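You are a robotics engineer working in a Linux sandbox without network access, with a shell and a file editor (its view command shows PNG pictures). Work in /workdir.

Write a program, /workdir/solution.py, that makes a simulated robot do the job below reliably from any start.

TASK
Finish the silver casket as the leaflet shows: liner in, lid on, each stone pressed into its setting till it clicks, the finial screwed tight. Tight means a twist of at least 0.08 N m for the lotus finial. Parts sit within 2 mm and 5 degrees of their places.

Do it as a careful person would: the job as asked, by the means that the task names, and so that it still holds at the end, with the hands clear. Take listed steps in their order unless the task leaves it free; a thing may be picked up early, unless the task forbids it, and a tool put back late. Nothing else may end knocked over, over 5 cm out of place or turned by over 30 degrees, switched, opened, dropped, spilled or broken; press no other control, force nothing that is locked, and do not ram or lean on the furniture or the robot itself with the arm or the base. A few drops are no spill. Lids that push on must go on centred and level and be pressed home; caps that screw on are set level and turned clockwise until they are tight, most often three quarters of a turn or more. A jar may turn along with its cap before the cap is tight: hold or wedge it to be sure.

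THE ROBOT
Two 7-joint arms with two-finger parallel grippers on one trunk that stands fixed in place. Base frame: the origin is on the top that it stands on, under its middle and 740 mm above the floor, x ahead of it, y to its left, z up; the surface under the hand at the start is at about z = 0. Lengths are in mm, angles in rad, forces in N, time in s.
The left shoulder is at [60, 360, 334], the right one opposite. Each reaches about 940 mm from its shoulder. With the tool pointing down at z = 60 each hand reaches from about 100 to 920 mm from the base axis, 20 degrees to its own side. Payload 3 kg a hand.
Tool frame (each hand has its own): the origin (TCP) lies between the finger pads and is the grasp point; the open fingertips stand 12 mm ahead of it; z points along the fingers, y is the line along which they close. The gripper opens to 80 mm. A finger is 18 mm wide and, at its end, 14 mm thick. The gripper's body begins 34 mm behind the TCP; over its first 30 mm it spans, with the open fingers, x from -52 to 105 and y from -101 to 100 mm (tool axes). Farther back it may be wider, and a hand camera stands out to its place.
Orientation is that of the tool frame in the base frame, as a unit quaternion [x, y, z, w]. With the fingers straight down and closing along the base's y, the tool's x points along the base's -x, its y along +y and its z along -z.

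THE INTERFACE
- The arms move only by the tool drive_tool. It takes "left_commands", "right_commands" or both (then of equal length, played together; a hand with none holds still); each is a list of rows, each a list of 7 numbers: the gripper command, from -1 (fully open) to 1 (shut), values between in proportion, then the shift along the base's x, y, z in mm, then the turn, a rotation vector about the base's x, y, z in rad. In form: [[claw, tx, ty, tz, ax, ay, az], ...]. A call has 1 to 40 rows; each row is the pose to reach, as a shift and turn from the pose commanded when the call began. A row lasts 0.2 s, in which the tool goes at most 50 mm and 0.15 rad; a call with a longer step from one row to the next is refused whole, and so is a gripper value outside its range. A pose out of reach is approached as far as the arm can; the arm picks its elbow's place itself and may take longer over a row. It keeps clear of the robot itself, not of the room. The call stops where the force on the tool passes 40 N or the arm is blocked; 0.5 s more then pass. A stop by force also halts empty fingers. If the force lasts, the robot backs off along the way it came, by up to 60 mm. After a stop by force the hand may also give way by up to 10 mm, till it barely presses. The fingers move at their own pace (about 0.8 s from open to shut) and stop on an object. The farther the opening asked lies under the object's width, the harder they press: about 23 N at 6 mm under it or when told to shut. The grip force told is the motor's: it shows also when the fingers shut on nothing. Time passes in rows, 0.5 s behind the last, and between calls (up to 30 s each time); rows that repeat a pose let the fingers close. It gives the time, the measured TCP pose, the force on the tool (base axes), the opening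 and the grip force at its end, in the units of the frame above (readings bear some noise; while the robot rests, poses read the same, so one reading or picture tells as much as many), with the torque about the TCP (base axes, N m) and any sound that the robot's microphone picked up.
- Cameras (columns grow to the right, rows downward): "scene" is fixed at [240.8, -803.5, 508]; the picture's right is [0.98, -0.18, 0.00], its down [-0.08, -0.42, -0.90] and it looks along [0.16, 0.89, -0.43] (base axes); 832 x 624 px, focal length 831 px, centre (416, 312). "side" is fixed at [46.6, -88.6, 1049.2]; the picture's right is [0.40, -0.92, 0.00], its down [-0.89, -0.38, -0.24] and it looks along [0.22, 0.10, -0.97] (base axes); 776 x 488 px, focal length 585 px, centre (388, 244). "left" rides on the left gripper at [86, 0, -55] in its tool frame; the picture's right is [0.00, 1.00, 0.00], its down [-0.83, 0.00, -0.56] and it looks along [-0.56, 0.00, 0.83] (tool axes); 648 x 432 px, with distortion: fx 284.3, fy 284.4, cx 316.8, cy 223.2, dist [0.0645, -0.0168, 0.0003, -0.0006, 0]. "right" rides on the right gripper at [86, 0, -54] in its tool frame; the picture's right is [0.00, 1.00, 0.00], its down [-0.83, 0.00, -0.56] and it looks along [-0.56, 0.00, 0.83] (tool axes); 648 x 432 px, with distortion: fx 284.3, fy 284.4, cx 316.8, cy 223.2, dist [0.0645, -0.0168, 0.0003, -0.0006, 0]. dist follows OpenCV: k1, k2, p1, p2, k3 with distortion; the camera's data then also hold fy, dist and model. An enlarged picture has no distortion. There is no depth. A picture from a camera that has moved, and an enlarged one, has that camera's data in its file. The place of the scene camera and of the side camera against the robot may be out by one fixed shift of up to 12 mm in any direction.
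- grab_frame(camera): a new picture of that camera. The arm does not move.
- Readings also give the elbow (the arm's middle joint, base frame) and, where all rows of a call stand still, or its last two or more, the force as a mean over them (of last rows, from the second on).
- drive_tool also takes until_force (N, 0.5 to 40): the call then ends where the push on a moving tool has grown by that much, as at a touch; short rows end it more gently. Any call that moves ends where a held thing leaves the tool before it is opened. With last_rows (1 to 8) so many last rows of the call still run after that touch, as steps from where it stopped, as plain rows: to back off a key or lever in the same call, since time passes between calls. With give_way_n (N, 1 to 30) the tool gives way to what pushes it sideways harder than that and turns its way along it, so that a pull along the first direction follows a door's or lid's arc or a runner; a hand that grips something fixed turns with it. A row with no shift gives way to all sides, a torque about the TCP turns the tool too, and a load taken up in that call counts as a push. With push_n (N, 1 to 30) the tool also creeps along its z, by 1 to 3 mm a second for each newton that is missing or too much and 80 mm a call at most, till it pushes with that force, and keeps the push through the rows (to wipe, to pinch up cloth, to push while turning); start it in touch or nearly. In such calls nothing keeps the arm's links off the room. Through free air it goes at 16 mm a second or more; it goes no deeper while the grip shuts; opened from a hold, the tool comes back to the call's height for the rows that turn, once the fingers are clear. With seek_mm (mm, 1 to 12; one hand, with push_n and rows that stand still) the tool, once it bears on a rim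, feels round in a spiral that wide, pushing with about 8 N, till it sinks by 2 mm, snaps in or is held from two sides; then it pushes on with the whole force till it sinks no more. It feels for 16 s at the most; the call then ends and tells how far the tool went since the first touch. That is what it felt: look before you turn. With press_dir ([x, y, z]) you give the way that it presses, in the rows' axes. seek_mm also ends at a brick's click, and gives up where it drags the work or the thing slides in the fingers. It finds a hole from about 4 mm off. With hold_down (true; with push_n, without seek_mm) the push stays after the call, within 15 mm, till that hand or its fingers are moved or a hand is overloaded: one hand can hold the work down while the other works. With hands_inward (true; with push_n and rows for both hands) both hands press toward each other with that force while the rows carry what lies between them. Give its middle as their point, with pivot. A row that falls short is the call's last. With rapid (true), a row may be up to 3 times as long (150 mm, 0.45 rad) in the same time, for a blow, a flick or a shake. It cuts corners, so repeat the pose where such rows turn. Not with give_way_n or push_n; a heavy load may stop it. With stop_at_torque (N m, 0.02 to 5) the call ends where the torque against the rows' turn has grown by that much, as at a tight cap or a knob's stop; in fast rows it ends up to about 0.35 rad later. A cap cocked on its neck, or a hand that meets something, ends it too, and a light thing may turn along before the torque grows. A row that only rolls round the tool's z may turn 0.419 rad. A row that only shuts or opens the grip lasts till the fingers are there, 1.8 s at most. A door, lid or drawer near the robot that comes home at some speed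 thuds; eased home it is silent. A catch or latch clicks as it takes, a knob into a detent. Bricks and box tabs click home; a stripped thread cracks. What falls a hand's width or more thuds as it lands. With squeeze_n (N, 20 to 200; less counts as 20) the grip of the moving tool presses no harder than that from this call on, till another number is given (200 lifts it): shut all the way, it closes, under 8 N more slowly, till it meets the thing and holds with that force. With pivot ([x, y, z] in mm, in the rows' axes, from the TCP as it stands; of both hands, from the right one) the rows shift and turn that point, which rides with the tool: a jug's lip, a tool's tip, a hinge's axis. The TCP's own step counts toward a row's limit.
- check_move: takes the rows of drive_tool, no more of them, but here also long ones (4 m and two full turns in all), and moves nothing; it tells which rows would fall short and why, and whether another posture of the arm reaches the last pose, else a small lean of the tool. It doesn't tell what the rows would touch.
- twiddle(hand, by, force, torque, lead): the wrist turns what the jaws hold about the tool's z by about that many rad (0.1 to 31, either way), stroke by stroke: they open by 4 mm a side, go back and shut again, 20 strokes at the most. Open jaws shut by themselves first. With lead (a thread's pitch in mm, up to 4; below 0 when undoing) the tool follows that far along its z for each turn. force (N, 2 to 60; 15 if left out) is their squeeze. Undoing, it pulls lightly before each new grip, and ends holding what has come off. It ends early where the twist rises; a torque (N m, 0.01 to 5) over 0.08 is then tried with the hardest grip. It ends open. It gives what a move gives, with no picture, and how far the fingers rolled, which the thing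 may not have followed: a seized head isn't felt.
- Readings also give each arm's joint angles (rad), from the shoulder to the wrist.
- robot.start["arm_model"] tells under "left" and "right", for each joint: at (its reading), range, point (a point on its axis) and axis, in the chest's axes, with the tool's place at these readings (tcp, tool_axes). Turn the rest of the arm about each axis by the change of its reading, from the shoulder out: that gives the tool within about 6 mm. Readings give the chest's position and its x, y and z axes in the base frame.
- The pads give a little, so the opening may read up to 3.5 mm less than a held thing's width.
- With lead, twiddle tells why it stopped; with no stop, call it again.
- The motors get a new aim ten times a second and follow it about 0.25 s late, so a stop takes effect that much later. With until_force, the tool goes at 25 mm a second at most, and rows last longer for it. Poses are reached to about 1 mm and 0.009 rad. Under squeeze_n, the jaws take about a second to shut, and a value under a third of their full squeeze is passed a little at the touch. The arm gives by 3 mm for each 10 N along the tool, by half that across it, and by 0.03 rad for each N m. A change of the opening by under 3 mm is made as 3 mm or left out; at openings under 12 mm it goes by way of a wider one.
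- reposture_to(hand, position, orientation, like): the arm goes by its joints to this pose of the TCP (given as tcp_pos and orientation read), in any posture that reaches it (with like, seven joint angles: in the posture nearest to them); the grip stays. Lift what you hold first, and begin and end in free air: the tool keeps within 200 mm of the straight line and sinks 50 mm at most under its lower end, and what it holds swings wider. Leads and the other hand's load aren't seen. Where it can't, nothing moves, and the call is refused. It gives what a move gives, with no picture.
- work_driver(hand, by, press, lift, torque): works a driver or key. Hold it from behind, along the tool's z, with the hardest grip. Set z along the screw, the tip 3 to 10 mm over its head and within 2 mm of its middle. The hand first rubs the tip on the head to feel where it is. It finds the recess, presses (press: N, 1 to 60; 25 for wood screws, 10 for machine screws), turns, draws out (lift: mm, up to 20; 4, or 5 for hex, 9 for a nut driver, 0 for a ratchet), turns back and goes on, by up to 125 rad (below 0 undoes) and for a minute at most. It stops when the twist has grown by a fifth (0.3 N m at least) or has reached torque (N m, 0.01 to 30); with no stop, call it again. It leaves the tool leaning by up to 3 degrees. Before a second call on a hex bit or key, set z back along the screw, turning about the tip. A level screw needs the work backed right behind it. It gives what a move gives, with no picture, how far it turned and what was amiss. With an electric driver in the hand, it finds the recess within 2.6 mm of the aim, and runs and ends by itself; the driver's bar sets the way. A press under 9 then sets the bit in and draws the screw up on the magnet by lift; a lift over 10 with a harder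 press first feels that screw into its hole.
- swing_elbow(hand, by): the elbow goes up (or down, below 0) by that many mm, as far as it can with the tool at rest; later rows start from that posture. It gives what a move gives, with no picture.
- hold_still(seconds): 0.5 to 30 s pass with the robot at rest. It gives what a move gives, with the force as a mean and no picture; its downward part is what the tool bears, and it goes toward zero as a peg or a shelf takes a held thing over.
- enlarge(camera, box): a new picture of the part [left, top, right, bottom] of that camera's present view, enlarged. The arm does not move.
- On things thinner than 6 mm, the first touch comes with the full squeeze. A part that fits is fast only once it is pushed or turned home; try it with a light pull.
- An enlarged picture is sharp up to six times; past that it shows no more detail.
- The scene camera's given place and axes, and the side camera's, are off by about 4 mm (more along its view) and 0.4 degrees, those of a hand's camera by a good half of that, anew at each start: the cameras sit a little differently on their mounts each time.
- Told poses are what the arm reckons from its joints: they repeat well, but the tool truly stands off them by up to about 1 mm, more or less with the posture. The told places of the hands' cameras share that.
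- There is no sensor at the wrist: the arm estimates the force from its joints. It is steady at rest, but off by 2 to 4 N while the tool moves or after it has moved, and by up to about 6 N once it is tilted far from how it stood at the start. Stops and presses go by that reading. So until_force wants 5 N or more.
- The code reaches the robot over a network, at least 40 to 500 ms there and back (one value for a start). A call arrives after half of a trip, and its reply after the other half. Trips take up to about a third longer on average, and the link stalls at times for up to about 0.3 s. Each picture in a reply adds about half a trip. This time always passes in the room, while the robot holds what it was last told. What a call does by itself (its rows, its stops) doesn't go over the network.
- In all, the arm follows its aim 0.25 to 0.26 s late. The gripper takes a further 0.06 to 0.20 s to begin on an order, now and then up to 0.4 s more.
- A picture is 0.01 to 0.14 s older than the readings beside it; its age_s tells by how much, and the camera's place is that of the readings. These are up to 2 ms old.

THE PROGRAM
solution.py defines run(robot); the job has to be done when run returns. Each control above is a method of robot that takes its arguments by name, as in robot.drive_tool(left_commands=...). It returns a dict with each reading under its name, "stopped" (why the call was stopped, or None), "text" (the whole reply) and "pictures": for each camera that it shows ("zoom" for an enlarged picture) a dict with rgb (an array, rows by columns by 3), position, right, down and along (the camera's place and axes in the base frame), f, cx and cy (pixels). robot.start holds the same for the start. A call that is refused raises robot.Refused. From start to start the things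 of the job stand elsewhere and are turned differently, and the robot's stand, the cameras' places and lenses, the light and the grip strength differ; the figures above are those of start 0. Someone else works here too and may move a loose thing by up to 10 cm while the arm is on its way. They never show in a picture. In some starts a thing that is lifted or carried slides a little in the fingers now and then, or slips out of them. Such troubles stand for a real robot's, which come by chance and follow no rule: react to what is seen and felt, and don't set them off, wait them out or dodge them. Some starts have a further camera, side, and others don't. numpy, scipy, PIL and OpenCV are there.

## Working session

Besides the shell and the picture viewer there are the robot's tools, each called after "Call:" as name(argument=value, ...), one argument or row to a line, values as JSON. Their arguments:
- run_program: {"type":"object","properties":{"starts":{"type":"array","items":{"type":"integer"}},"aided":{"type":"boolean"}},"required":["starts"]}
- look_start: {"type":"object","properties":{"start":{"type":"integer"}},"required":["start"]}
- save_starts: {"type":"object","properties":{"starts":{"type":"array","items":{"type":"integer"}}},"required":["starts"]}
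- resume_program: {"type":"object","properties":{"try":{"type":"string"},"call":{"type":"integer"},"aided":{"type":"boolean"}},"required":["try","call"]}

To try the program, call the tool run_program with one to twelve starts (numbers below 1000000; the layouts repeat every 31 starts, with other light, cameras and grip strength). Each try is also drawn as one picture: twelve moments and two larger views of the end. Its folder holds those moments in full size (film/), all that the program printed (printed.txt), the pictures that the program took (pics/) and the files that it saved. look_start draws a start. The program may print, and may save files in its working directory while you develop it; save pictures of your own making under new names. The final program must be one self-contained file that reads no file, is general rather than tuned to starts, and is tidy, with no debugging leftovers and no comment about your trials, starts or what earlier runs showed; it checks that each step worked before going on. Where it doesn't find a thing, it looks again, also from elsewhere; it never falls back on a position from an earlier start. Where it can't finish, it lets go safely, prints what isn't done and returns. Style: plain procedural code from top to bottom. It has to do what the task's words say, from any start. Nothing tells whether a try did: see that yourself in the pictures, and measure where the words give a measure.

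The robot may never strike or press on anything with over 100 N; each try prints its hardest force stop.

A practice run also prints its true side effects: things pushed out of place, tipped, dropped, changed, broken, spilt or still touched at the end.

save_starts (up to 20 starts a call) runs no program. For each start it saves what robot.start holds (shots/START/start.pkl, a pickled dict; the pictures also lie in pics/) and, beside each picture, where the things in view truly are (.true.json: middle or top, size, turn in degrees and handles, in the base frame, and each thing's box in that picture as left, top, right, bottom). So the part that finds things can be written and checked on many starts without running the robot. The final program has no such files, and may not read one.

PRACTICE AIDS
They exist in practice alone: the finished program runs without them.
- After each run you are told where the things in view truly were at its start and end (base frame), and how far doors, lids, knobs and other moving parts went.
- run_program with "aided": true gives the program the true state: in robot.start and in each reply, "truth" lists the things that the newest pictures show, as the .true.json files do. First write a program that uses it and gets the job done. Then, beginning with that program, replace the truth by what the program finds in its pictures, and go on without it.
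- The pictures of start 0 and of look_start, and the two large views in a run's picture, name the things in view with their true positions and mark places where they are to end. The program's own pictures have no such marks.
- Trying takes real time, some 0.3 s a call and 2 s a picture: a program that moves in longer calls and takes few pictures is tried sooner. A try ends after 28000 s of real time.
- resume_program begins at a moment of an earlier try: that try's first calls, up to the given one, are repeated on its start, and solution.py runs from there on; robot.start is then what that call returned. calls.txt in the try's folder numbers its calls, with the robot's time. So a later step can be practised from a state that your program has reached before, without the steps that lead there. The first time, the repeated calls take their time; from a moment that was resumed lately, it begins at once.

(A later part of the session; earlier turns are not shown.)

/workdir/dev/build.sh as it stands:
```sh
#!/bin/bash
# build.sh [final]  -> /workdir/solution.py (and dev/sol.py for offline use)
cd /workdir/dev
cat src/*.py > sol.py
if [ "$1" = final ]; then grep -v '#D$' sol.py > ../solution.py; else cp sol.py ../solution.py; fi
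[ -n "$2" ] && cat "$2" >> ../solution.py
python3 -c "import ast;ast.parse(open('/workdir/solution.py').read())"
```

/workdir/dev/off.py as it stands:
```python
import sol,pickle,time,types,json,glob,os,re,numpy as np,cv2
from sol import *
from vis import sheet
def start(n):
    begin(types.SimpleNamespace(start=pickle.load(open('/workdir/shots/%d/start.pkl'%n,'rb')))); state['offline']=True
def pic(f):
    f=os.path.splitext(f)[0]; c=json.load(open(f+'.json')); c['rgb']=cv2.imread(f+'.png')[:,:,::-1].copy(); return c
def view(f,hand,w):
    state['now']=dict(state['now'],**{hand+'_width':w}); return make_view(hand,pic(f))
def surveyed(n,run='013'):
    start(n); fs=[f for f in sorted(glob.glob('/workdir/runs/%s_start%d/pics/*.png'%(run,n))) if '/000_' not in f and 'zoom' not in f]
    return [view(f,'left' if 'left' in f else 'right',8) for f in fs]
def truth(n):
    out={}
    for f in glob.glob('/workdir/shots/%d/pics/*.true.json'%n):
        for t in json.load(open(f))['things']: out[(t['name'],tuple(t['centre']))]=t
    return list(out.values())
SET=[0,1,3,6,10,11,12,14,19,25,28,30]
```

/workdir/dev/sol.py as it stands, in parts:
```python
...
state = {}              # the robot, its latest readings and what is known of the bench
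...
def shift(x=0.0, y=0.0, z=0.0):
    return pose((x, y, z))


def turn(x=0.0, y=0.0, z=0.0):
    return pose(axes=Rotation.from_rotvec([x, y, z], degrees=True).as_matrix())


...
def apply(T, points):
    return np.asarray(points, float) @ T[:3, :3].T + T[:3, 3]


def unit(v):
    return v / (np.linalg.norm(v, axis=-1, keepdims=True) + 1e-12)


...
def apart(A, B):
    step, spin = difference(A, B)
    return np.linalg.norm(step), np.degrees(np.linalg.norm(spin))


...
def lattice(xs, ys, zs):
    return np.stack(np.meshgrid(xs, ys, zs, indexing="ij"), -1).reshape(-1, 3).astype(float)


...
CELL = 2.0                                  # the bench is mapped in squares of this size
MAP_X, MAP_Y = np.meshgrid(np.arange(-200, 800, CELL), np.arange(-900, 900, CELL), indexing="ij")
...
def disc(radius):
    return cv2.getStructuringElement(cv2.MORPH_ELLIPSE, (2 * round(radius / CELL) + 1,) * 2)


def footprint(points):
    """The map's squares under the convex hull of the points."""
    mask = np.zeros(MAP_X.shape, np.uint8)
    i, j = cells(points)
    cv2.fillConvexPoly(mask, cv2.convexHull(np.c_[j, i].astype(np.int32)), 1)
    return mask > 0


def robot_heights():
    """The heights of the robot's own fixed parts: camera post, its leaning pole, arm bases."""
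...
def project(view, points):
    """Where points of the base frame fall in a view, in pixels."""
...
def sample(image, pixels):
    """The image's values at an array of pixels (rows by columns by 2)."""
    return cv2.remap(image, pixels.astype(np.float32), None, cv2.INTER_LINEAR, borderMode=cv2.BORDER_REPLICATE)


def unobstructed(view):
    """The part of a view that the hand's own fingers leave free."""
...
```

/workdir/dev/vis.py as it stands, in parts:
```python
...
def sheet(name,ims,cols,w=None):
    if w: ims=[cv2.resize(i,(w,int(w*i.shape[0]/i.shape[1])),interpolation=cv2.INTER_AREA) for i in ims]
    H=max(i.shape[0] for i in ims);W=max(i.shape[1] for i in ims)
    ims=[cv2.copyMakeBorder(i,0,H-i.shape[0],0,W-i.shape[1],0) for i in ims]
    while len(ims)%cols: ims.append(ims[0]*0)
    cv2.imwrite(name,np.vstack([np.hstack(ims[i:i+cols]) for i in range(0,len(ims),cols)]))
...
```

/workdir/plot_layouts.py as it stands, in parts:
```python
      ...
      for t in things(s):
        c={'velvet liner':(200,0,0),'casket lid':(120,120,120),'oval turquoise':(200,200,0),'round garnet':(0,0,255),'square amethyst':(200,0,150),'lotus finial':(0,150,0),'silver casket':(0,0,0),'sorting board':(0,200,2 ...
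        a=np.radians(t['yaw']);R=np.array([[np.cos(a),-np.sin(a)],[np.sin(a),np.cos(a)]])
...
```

View /workdir/v/m.png

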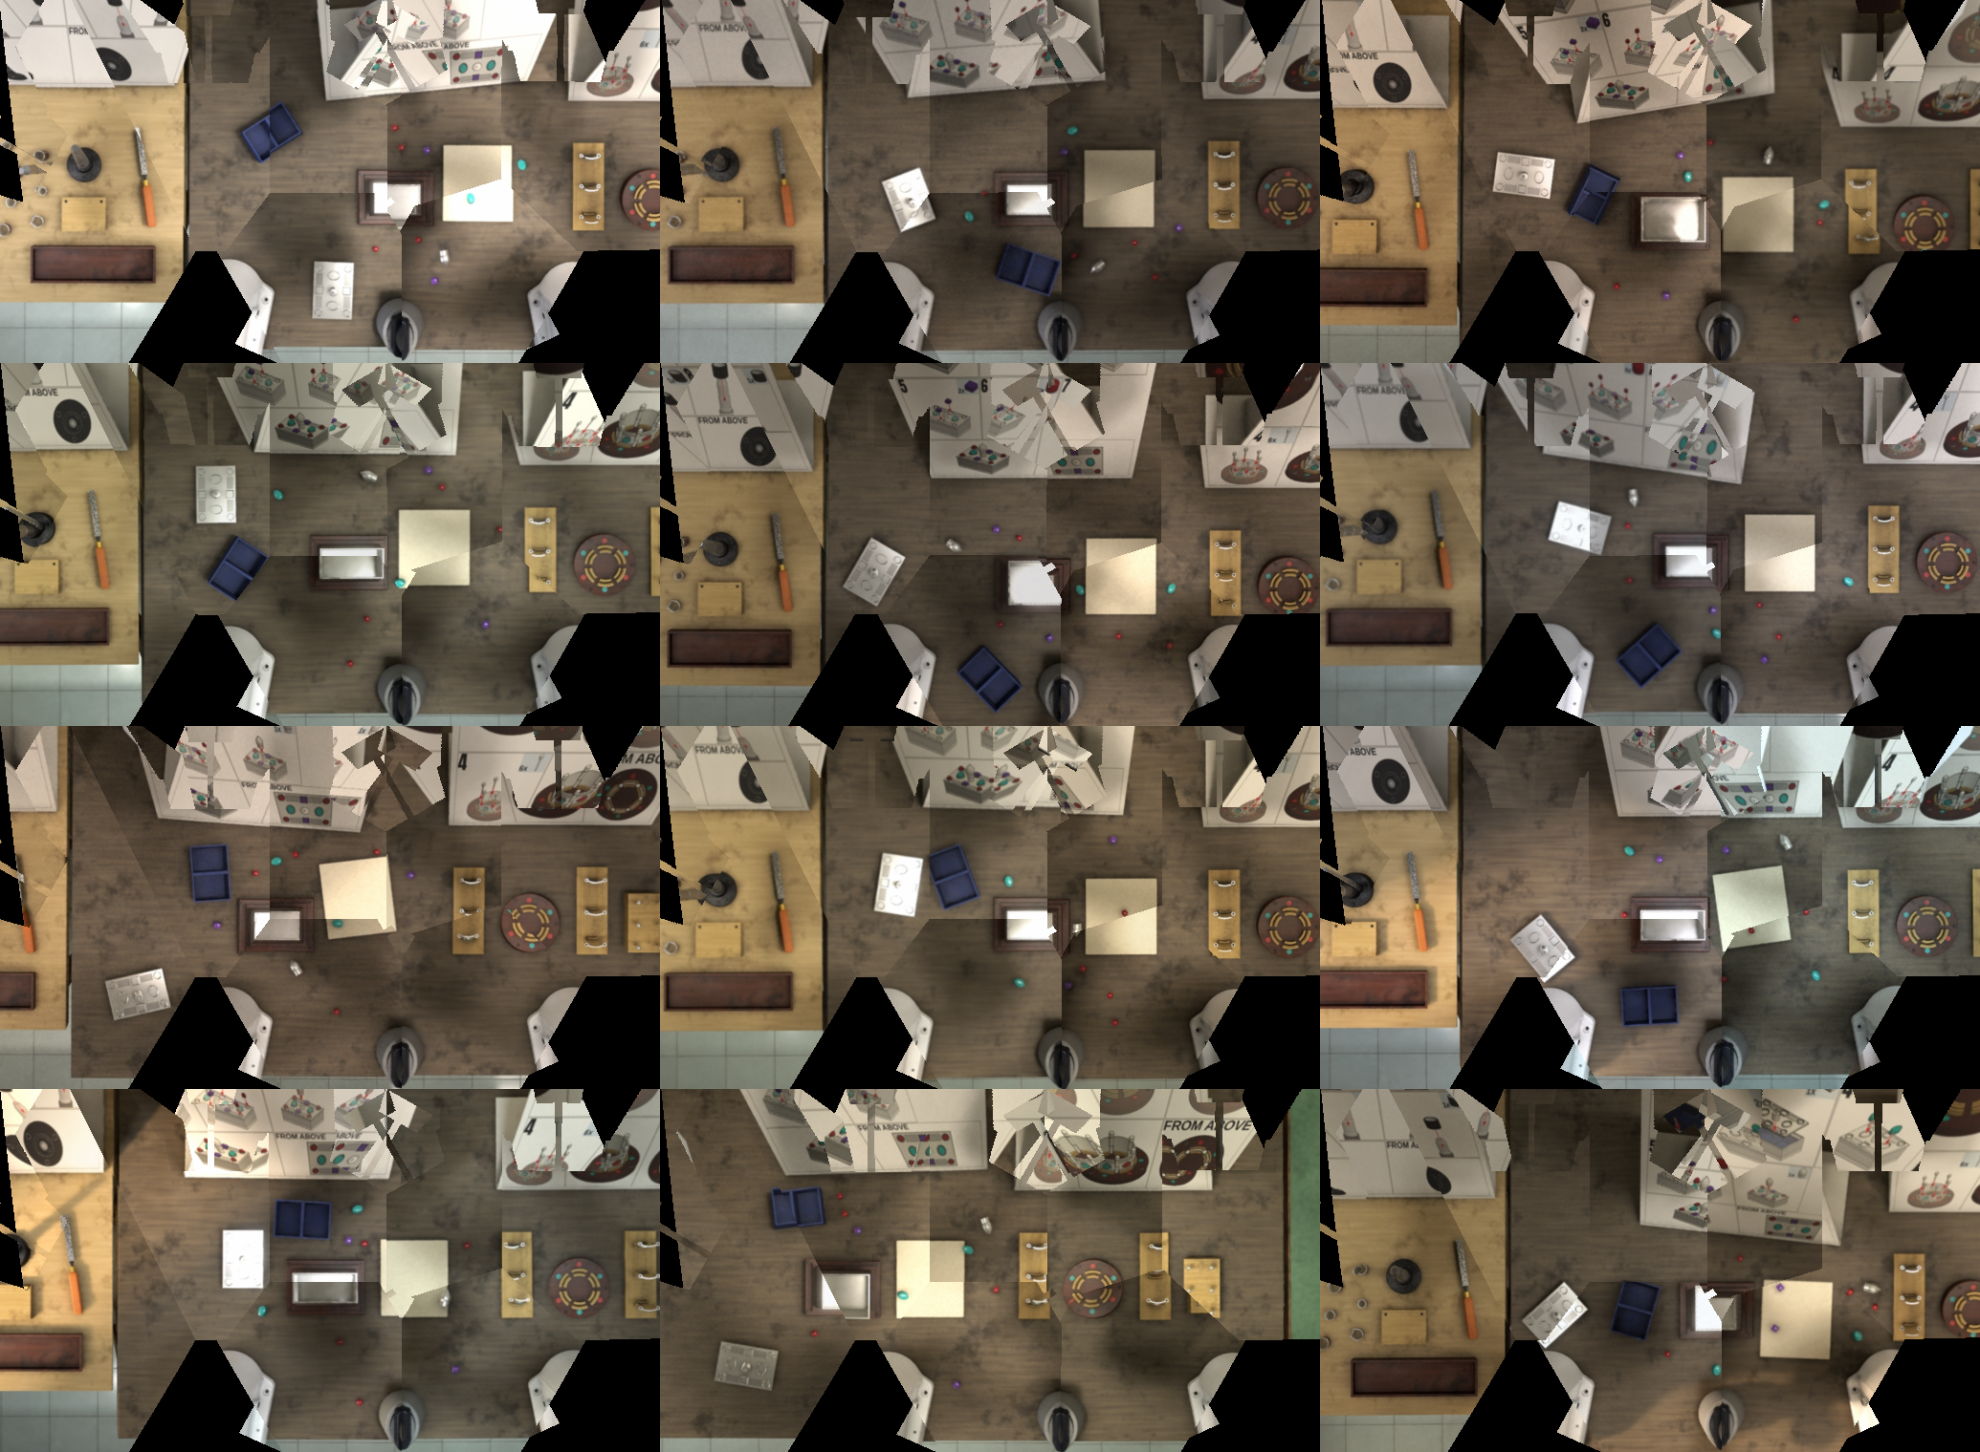

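```bash
cd /workdir/dev; cat > src/05_parts.py <<'EOF'
# ---------------------------------------------------------------- the parts' shapes
# Edges are arrays of points, each with the direction of the edge there.

def rectangle(a, b, z, centre=(0, 0), spacing=3.0):
    corners = np.array([[a, b, z], [-a, b, z], [-a, -b, z], [a, -b, z]], float) + [*centre, 0]
    return np.vstack([line(p, q, spacing) for p, q in zip(corners, np.roll(corners, -1, 0))])


def line(p, q, spacing=3.0):
    p, q = np.array(p, float), np.array(q, float)
    count = max(2, round(np.linalg.norm(q - p) / spacing))
    share = (np.arange(count)[:, None] + 0.5) / count
    return np.stack([p + share * (q - p), np.tile(unit(q - p), (count, 1))], 1)


def oval(a, b, z, centre=(0, 0), count=16):
    angle = np.arange(count) * 2 * np.pi / count
    points = np.c_[centre[0] + a * np.cos(angle), centre[1] + b * np.sin(angle), np.full(count, z)]
    return np.stack([points, unit(np.c_[-a * np.sin(angle), b * np.cos(angle), 0 * angle])], 1)


def block(a, b, z, centre=(0, 0)):
    return lattice([-a, a], [-b, b], [0, z]) + [*centre, 0]


def layered(outline, profile):
    """The corners of a solid whose outline is scaled as the profile says at each height."""
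    return np.vstack([outline * [scale, scale, 0] + [0, 0, z] for scale, z in profile])


LID_TOP = 10.0          # the lid's top face, over the lid's underside
BOSS_TOP = 24.0
STONES = ("turquoise", "amethyst", "garnet")
SETTINGS = {"turquoise": [(31, 0), (-31, 0)], "amethyst": [(0, 29), (0, -29)],
            "garnet": [(46, 29), (46, -29), (-46, 29), (-46, -29)]}
HUES = {"turquoise": (-1, 1, 0), "amethyst": (0, -1, 1), "garnet": (1, -1, 0)}   # weights of log RGB
FINIAL_PROFILE = [(9, 0), (9, 9), (10.3, 12), (10.3, 20), (7.8, 26), (3, 31), (0.8, 34)]
CORNERS = {
    "turquoise": layered(oval(8, 11, 0)[:, 0], [(1, 0), (1, 6.3), (0.9, 8.7), (0.45, 11)]),
    "amethyst": layered(block(6.5, 6.5, 0)[::2], [(1, 0), (1, 6), (0.7, 10)]),
    "garnet": layered(oval(6, 6, 0)[:, 0], [(1, 0), (1, 6.5), (0.88, 8), (0.45, 10)]),
    "finial": layered(oval(1, 1, 0, count=24)[:, 0], FINIAL_PROFILE)}
SOLIDS = {
    "casket": [block(77, 57, 12), block(59, 41, 52)],
    "liner": [block(54, 36, 28)],
    "lid": [block(59, 41, LID_TOP + 3.4), layered(oval(8, 8, 0)[:, 0], [(1, 0), (1, BOSS_TOP)]), block(2.5, 2.5, 32)],
    "board": [block(72.5, 80, 8)],
    **{kind: [corners] for kind, corners in CORNERS.items()}}
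EDGES = {
    "casket": np.vstack([rectangle(58, 40, 52), rectangle(56, 38, 52)]),
    "liner": np.vstack([rectangle(54, 36, 27.5), rectangle(24, 33, 27.5, (27, 0)), rectangle(24, 33, 27.5, (-27, 0))]),
    "lid": np.vstack([rectangle(59, 41, LID_TOP - 1.05)]
                     + [rectangle(12.5, 7, LID_TOP, (x, y), 1.8) for x in (23.5, -23.5) for y in (29, -29)]),
    "board": rectangle(72.5, 80, 8)}


EOF
sed -i '/^SOLIDS={}/d' src/90_main.py
cat > src/50_survey.py <<'EOF'
# ---------------------------------------------------------------- surveying the bench

def from_above(view, z):
    """A view's log colours on the map's squares at the height z, less the bench's own colour,
    and where the view shows them."""
    pixels = project(view, np.dstack([MAP_X, MAP_Y, np.full(MAP_X.shape, z)]))
    colours, shown = sample(view["log"], pixels), sample(unobstructed(view), pixels) > 0
    middle = shown & (MAP_X > 40) & (MAP_X < 420) & (np.abs(MAP_Y) < 390)
    return colours - np.median(colours[middle if middle.sum() > 500 else shown], 0), shown


def consensus(maps, shown, share=0.5):
    """On each square, the value that this share of the views that show it stay under."""
    ordered = np.sort(np.where(shown, maps, np.inf), 0)
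    place = np.maximum(np.sum(shown, 0) - 1, 0) * share
    pair = [np.take_along_axis(ordered, index.astype(int)[None], 0)[0] for index in (np.floor(place), np.ceil(place))]
    return np.where(np.any(shown, 0), (pair[0] + pair[1]) / 2, 0).astype(np.float32)


def edge_field(views, z):
    """The edges that the views agree on at the height z, their directions as doubled angles."""
    field, weight = 0, 0.5
    for view in views:
        colours, shown = from_above(view, z)
        gx, gy = cv2.Sobel(colours, -1, 0, 1) / 8, cv2.Sobel(colours, -1, 1, 0) / 8
        doubled = ((gx + 1j * gy) ** 2).mean(2)
        shown = cv2.erode(shown.astype(np.uint8), disc(2))
        field, weight = field + shown * doubled / (np.abs(doubled) + 0.04 ** 2), weight + shown
    return field / weight


def outline_scores(field, edges, yaws):
    """For each square the best match of the edges with the field, and the yaw that gives it."""
    reach = int(np.abs(edges[:, 0, :2]).max() * 1.5 / CELL) + 2
    field = [cv2.GaussianBlur(part.astype(np.float32), (0, 0), 0.6) for part in (field.real, field.imag)]
    scores = []
    for yaw in yaws:
        points, along = (edges[..., :2] @ [1, 1j] * np.exp(1j * np.radians(yaw))).T
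        kernel = np.zeros((2 * reach + 1,) * 2, np.complex64)
        np.add.at(kernel, (np.rint(points.real / CELL).astype(int) + reach,
                           np.rint(points.imag / CELL).astype(int) + reach), -along ** 2 / len(edges))
        scores.append(cv2.filter2D(field[0], -1, kernel.real.copy()) + cv2.filter2D(field[1], -1, kernel.imag.copy()))
    return np.max(scores, 0), np.array(yaws)[np.argmax(scores, 0)]


def peaks(scores, count, spacing, least):
    """The squares with the highest scores, at least spacing apart."""
    scores, found = scores.copy(), []
    while len(found) < count and scores.max() > least:
        at = np.unravel_index(scores.argmax(), scores.shape)
        found.append(at)
        scores[np.hypot(MAP_X - MAP_X[at], MAP_Y - MAP_Y[at]) < spacing] = -np.inf
    return found


def covered(part, margin):
    mask = np.any([footprint(apply(part["pose"], solid)) for solid in SOLIDS[part["kind"]]], 0)
    return cv2.dilate(mask.astype(np.uint8), disc(margin)) > 0


def blurred(image, sigma):
    return cv2.GaussianBlur(image.astype(np.float32), (0, 0), sigma / CELL)


def clutter_heights(clutter):
    """Heights for things that are not part of the job: at least that of the links on their rest,
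    more in the middle of wide things, and a slope behind the leaflets' front edges."""
    inside = cv2.distanceTransform(clutter.astype(np.uint8), cv2.DIST_L2, 3) * CELL
    run = cv2.blur(clutter.astype(np.float32), (1, 50), anchor=(0, 0))
    leaflet = clutter & (run > 0.85) & (MAP_X > 330) | (MAP_X > 600)
    front, across = MAP_X[leaflet.argmax(0), 0], MAP_Y[0]
    front = (front[None] + 3.5 * np.abs(across[:, None] - across[None])).min(1)
    slope = np.clip(1.45 * (MAP_X - front + 5), 0, 272) + 900.0 * (MAP_X > 690)
    return np.max([43.0 * clutter, np.clip(1.4 * inside, 0, 210), slope], 0).astype(np.float32)


def read_bench(views, known):
    """Finds the things of the job that are not among the known ones. Gives them, likeliest
    first, and the heights of all else."""
    colours, shown = map(np.array, zip(*[from_above(view, 6) for view in views]))
    bright = consensus(colours.mean(3), shown, 0.4)
    hues = {kind: consensus(colours @ np.float32(hue), shown) for kind, hue in HUES.items()}
    free = (MAP_X > -45) & (MAP_X < 520) & shown.any(0) & (robot_heights() < 30)
    found = []
    for kind in ("casket", "liner", "board", "lid"):
        if kind in [part["kind"] for part in known]:
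            continue
        scores, yaws = outline_scores(edge_field(views, EDGES[kind][0, 0, 2]), EDGES[kind], range(0, 180, 3))
        if kind == "liner":
            scores *= blurred(hues["amethyst"], 15) > 0.25
        else:
            scores *= blurred(bright, 15) > 0.15
        for part in known + found:
            scores[covered(part, 20)] = 0
        for at in peaks(scores * free, 1, 60, 0.15):
            found.append(dict(kind=kind, score=scores[at], pose=shift(MAP_X[at], MAP_Y[at]) @ turn(z=yaws[at])))
            state.setdefault("dbg", {})[kind] = [round(float(scores[a]), 2) for a in peaks(scores * free, 2, 40, 0)]  #D

    strange = (blurred(bright, 2) > 0.55) | (blurred(np.abs(hues["garnet"]), 2) > 0.2) | (blurred(np.abs(hues["amethyst"]), 2) > 0.27)
    state["strange"] = strange.copy()  #D
    clutter = strange | ~shown.any(0)
    for part in known + found:
        clutter &= ~covered(part, 10)
    clutter &= cv2.dilate(robot_heights(), disc(6)) == 0
    clutter = cv2.morphologyEx(clutter.astype(np.uint8), cv2.MORPH_CLOSE, disc(2))
    clutter = cv2.morphologyEx(clutter, cv2.MORPH_OPEN, disc(14))
    clutter = cv2.morphologyEx(clutter, cv2.MORPH_CLOSE, disc(16)) > 0
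    ground = np.maximum(clutter_heights(clutter), robot_heights())

    free &= ground < 12
    for part in known + found:
        if part["kind"] != "board":
            free &= ~covered(part, 2)
    for kind in STONES:
        scores = (blurred(hues[kind], 3) - blurred(hues[kind], 14)) * free
        for at in peaks(scores, 6, 12, 0.15):
            found.append(dict(kind=kind, score=scores[at], pose=shift(MAP_X[at], MAP_Y[at])))
    flank = np.array([[z - 16, radius, 0] for radius, z in FINIAL_PROFILE])
    outline = np.vstack([line(p * [1, side, 1], q * [1, side, 1], 2) for p, q in zip(flank, flank[1:]) for side in (1, -1)]
                        + [line((-16, -9, 0), (-16, 9, 0), 2)])
    scores, yaws = outline_scores(edge_field(views, 12), outline, range(0, 360, 10))
    scores *= free & (blurred(np.max(list(hues.values()), 0), 4) < 0.25)
    for at in peaks(scores, 3, 25, 0.1):
        lying = shift(MAP_X[at], MAP_Y[at], 10.3) @ turn(z=yaws[at]) @ shift(x=-16) @ turn(y=90)
        found.append(dict(kind="finial", score=scores[at], pose=lying))
    return found, ground


EOF
./build.sh; cat > t_survey.py <<'EOF'
from off import *
import sys
ims=[]
RUN=sys.argv[1] if len(sys.argv)>1 else '013'
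for n in SET:
    vs=surveyed(n,RUN); t=time.time(); found,ground=read_bench(vs,[]); T=truth(n)
    out=[]
    for p in found:
        c=p['pose'][:3,3] if p['kind']!='finial' else apply(p['pose'],[0,0,17])
        d=[np.hypot(*(np.array(x['centre'])-c)[:2]) for x in T if p['kind'] in x['name'].split()[-1]]
        out.append('%s %.2f/%s'%(p['kind'][:3],p['score'],'%.0f'%min(d) if d and min(d)<15 else 'X%.0f,%.0f'%(c[0],c[1])))
    print(n,'%.1fs'%(time.time()-t),[v[1:] for v in state['dbg'].values()],' '.join(out))
    o=cv2.applyColorMap(np.clip(ground,0,255).astype(np.uint8),cv2.COLORMAP_JET); o[state['strange']]=o[state['strange']]//2+120
    for p in found: o[covered(p,0)&~cv2.erode(covered(p,0).astype(np.uint8),disc(2)).astype(bool)]=(0,0,0) if p['kind']!='finial' else (0,255,0)
    ims.append(np.ascontiguousarray(o[60:440,180:870][::-1,::-1]))
sheet('../v/m.png',ims,3,660)
EOF
python3 t_survey.py
```

```text
0 11.6s [[0.29], [0.37], [0.31], [0.2]] cas 0.66/X266,12 lin 0.62/2 boa 0.71/2 lid 0.39/2 tur 0.73/2 tur 0.58/X286,-566 tur 0.55/X212,-524 tur 0.49/X286,-480 tur 0.46/X516,-580 tur 0.45/4 ame 0.55/6 ame 0.54/2 ame 0.21/X346,302 ame 0.20/X394,332 ame 0.20/X350,-662 ame 0.20/X404,550 gar 0.56/1 gar 0.55/3 gar 0.51/1 gar 0.50/3 gar 0.38/X518,-542 gar 0.38/X236,-566 fin 0.43/4 fin 0.40/X327,636 fin 0.36/X354,737
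1 11.3s [[0.31], [0.38], [0.34], [0.21]] cas 0.70/2 lin 0.67/2 boa 0.75/1 lid 0.50/1 tur 0.66/6 tur 0.60/3 tur 0.52/X292,-430 tur 0.52/X216,-472 tur 0.49/X290,-516 tur 0.37/8 ame 0.52/4 ame 0.51/3 ame 0.26/X98,144 ame 0.23/X354,-608 ame 0.21/X290,-608 ame 0.21/8 gar 0.53/2 gar 0.51/2 gar 0.51/4 gar 0.51/1 gar 0.36/X508,-640 gar 0.36/X240,-516 fin 0.44/3 fin 0.39/X323,681 fin 0.39/X297,-427
3 11.3s [[0.29], [0.35], [0.33], [0.23]] cas 0.65/X212,108 lin 0.65/3 boa 0.78/3 lid 0.53/3 tur 0.56/1 tur 0.56/4 tur 0.51/X230,-466 tur 0.38/X456,-468 tur 0.36/X476,-618 tur 0.33/X466,-544 ame 0.59/3 ame 0.54/4 ame 0.24/X292,-556 ame 0.22/X208,266 ame 0.21/X226,-556 ame 0.20/X244,324 gar 0.58/1 gar 0.56/3 gar 0.54/3 gar 0.54/4 gar 0.37/X180,-468 gar 0.35/X442,-586 fin 0.50/5 fin 0.40/X275,737 fin 0.38/X318,-307
6 10.9s [[0.27], [0.35], [0.28], [0.21]] cas 0.67/2 lin 0.63/4 boa 0.69/2 lid 0.49/3 tur 0.70/1 tur 0.58/6 tur 0.53/X208,-424 tur 0.47/X282,-466 tur 0.44/X516,-468 tur 0.33/9 ame 0.54/1 ame 0.48/2 ame 0.24/X348,-558 ame 0.23/X282,-556 ame 0.21/X192,356 ame 0.20/X316,634 gar 0.61/4 gar 0.55/2 gar 0.54/3 gar 0.51/3 gar 0.36/X500,-588 gar 0.36/X500,-666 fin 0.53/3 fin 0.38/X319,731 fin 0.36/X312,-647
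10 11.3s [[0.3], [0.35], [0.34], [0.2]] cas 0.67/1 lin 0.62/3 boa 0.81/1 lid 0.37/3 tur 0.62/2 tur 0.61/4 tur 0.53/X234,-518 tur 0.52/X234,-432 tur 0.49/X162,-474 tur 0.42/X458,-526 ame 0.55/1 ame 0.53/3 ame 0.20/X-36,146 ame 0.20/X296,-610 ame 0.19/X272,586 ame 0.18/X230,-610 gar 0.57/2 gar 0.56/0 gar 0.54/2 gar 0.50/1 gar 0.37/X186,-432 gar 0.36/X186,-518 fin 0.49/2 fin 0.38/X243,-429 fin 0.37/X473,-604
11 10.5s [[0.33], [0.33], [0.33], [0.22]] cas 0.71/X264,62 lin 0.60/1 boa 0.74/X284,-124 lid 0.52/4 tur 0.61/2 tur 0.57/7 tur 0.51/X214,-470 tur 0.51/X288,-430 tur 0.50/X286,-512 tur 0.47/X516,-522 ame 0.51/1 ame 0.50/1 ame 0.21/X10,170 ame 0.20/X350,-606 ame 0.20/X316,588 ame 0.19/X286,-604 gar 0.56/3 gar 0.53/X222,192 gar 0.51/X338,194 gar 0.51/4 gar 0.37/X518,-482 gar 0.35/X500,-636 fin 0.59/4 fin 0.40/X325,685 fin 0.38/X293,-427
12 10.4s [[0.41], [0.38], [0.33], [0.28]] cas 0.64/X262,262 lin 0.64/1 boa 0.68/2 lid 0.45/5 tur 0.67/3 tur 0.51/4 tur 0.49/X218,-270 tur 0.44/X290,-314 tur 0.37/X290,-228 tur 0.33/9 ame 0.55/4 ame 0.52/3 ame 0.21/X264,-494 ame 0.19/X310,-494 ame 0.17/X430,384 ame 0.16/X352,-410 gar 0.59/1 gar 0.58/2 gar 0.56/1 gar 0.55/1 gar 0.36/X506,-496 gar 0.35/X242,-312 fin 0.51/4 fin 0.39/X249,-298 fin 0.37/X234,-273
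14 10.1s [[0.3], [0.36], [0.3], [0.18]] cas 0.63/X262,60 lin 0.61/1 boa 0.67/3 lid 0.35/6 tur 0.64/2 tur 0.61/4 tur 0.52/X208,-474 tur 0.51/X284,-518 tur 0.46/X518,-524 tur 0.34/12 ame 0.57/2 ame 0.51/3 ame 0.21/X402,276 ame 0.21/X348,-612 ame 0.19/X318,590 ame 0.19/X284,-610 gar 0.57/2 gar 0.57/2 gar 0.53/2 gar 0.36/X518,-486 gar 0.35/X234,-518 gar 0.35/X502,-642 fin 0.47/4 fin 0.40/X325,687 fin 0.38/X310,727
19 10.6s [[0.3], [0.33], [0.27], [0.2]] cas 0.60/X264,108 lin 0.57/8 boa 0.65/5 lid 0.41/0 tur 0.72/3 tur 0.59/6 tur 0.53/X212,-430 tur 0.48/X286,-472 tur 0.44/X516,-472 tur 0.34/8 ame 0.56/2 ame 0.47/5 ame 0.25/X58,200 ame 0.24/X62,98 ame 0.23/X320,638 ame 0.22/X350,-562 gar 0.58/5 gar 0.57/X284,202 gar 0.56/4 gar 0.52/5 gar 0.37/X502,-590 gar 0.35/X236,-472 fin 0.54/6 fin 0.41/X323,735 fin 0.37/X316,-649
25 10.7s [[0.37], [0.35], [0.35], [0.25]] cas 0.71/X264,158 lin 0.69/2 boa 0.75/X284,-28 lid 0.44/2 tur 0.71/2 tur 0.58/2 tur 0.48/X216,-374 tur 0.45/X290,-332 tur 0.43/12 tur 0.40/X290,-416 ame 0.52/2 ame 0.50/3 ame 0.24/X354,-498 ame 0.23/X288,-498 ame 0.23/X434,258 ame 0.23/X320,688 gar 0.57/3 gar 0.53/2 gar 0.52/0 gar 0.48/4 gar 0.37/X504,-528 gar 0.36/X504,-604 fin 0.41/X295,-329 fin 0.36/X247,-344 fin 0.36/X247,-400
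28 10.8s [[0.25], [0.37], [0.32], [0.18]] cas 0.64/1 lin 0.63/1 boa 0.76/X282,274 lid 0.23/X268,-300 tur 0.66/4 tur 0.60/5 tur 0.25/X212,-64 tur 0.24/8 tur 0.20/X516,-56 tur 0.20/10 ame 0.56/4 ame 0.56/1 ame 0.22/X458,602 ame 0.21/X468,510 ame 0.18/X468,522 ame 0.16/X460,590 gar 0.56/2 gar 0.56/2 gar 0.56/2 gar 0.55/2 gar 0.24/X516,-290 gar 0.21/X518,-136 fin 0.48/1 fin 0.37/X73,898 fin 0.37/X368,-209
30 10.8s [[0.27], [0.34], [0.3], [0.2]] cas 0.56/X218,10 lin 0.58/1 boa 0.64/X196,-158 lid 0.49/1 tur 0.69/0 tur 0.57/2 tur 0.56/X240,-566 tur 0.50/X168,-524 tur 0.47/X240,-482 tur 0.38/X464,-582 ame 0.45/4 ame 0.45/4 ame 0.21/X166,210 ame 0.20/X268,536 ame 0.19/X300,-662 ame 0.19/X354,550 gar 0.55/4 gar 0.53/4 gar 0.53/4 gar 0.48/4 gar 0.37/X466,-544 gar 0.36/X192,-568 fin 0.50/4 fin 0.41/X281,636 fin 0.40/X475,-659
```

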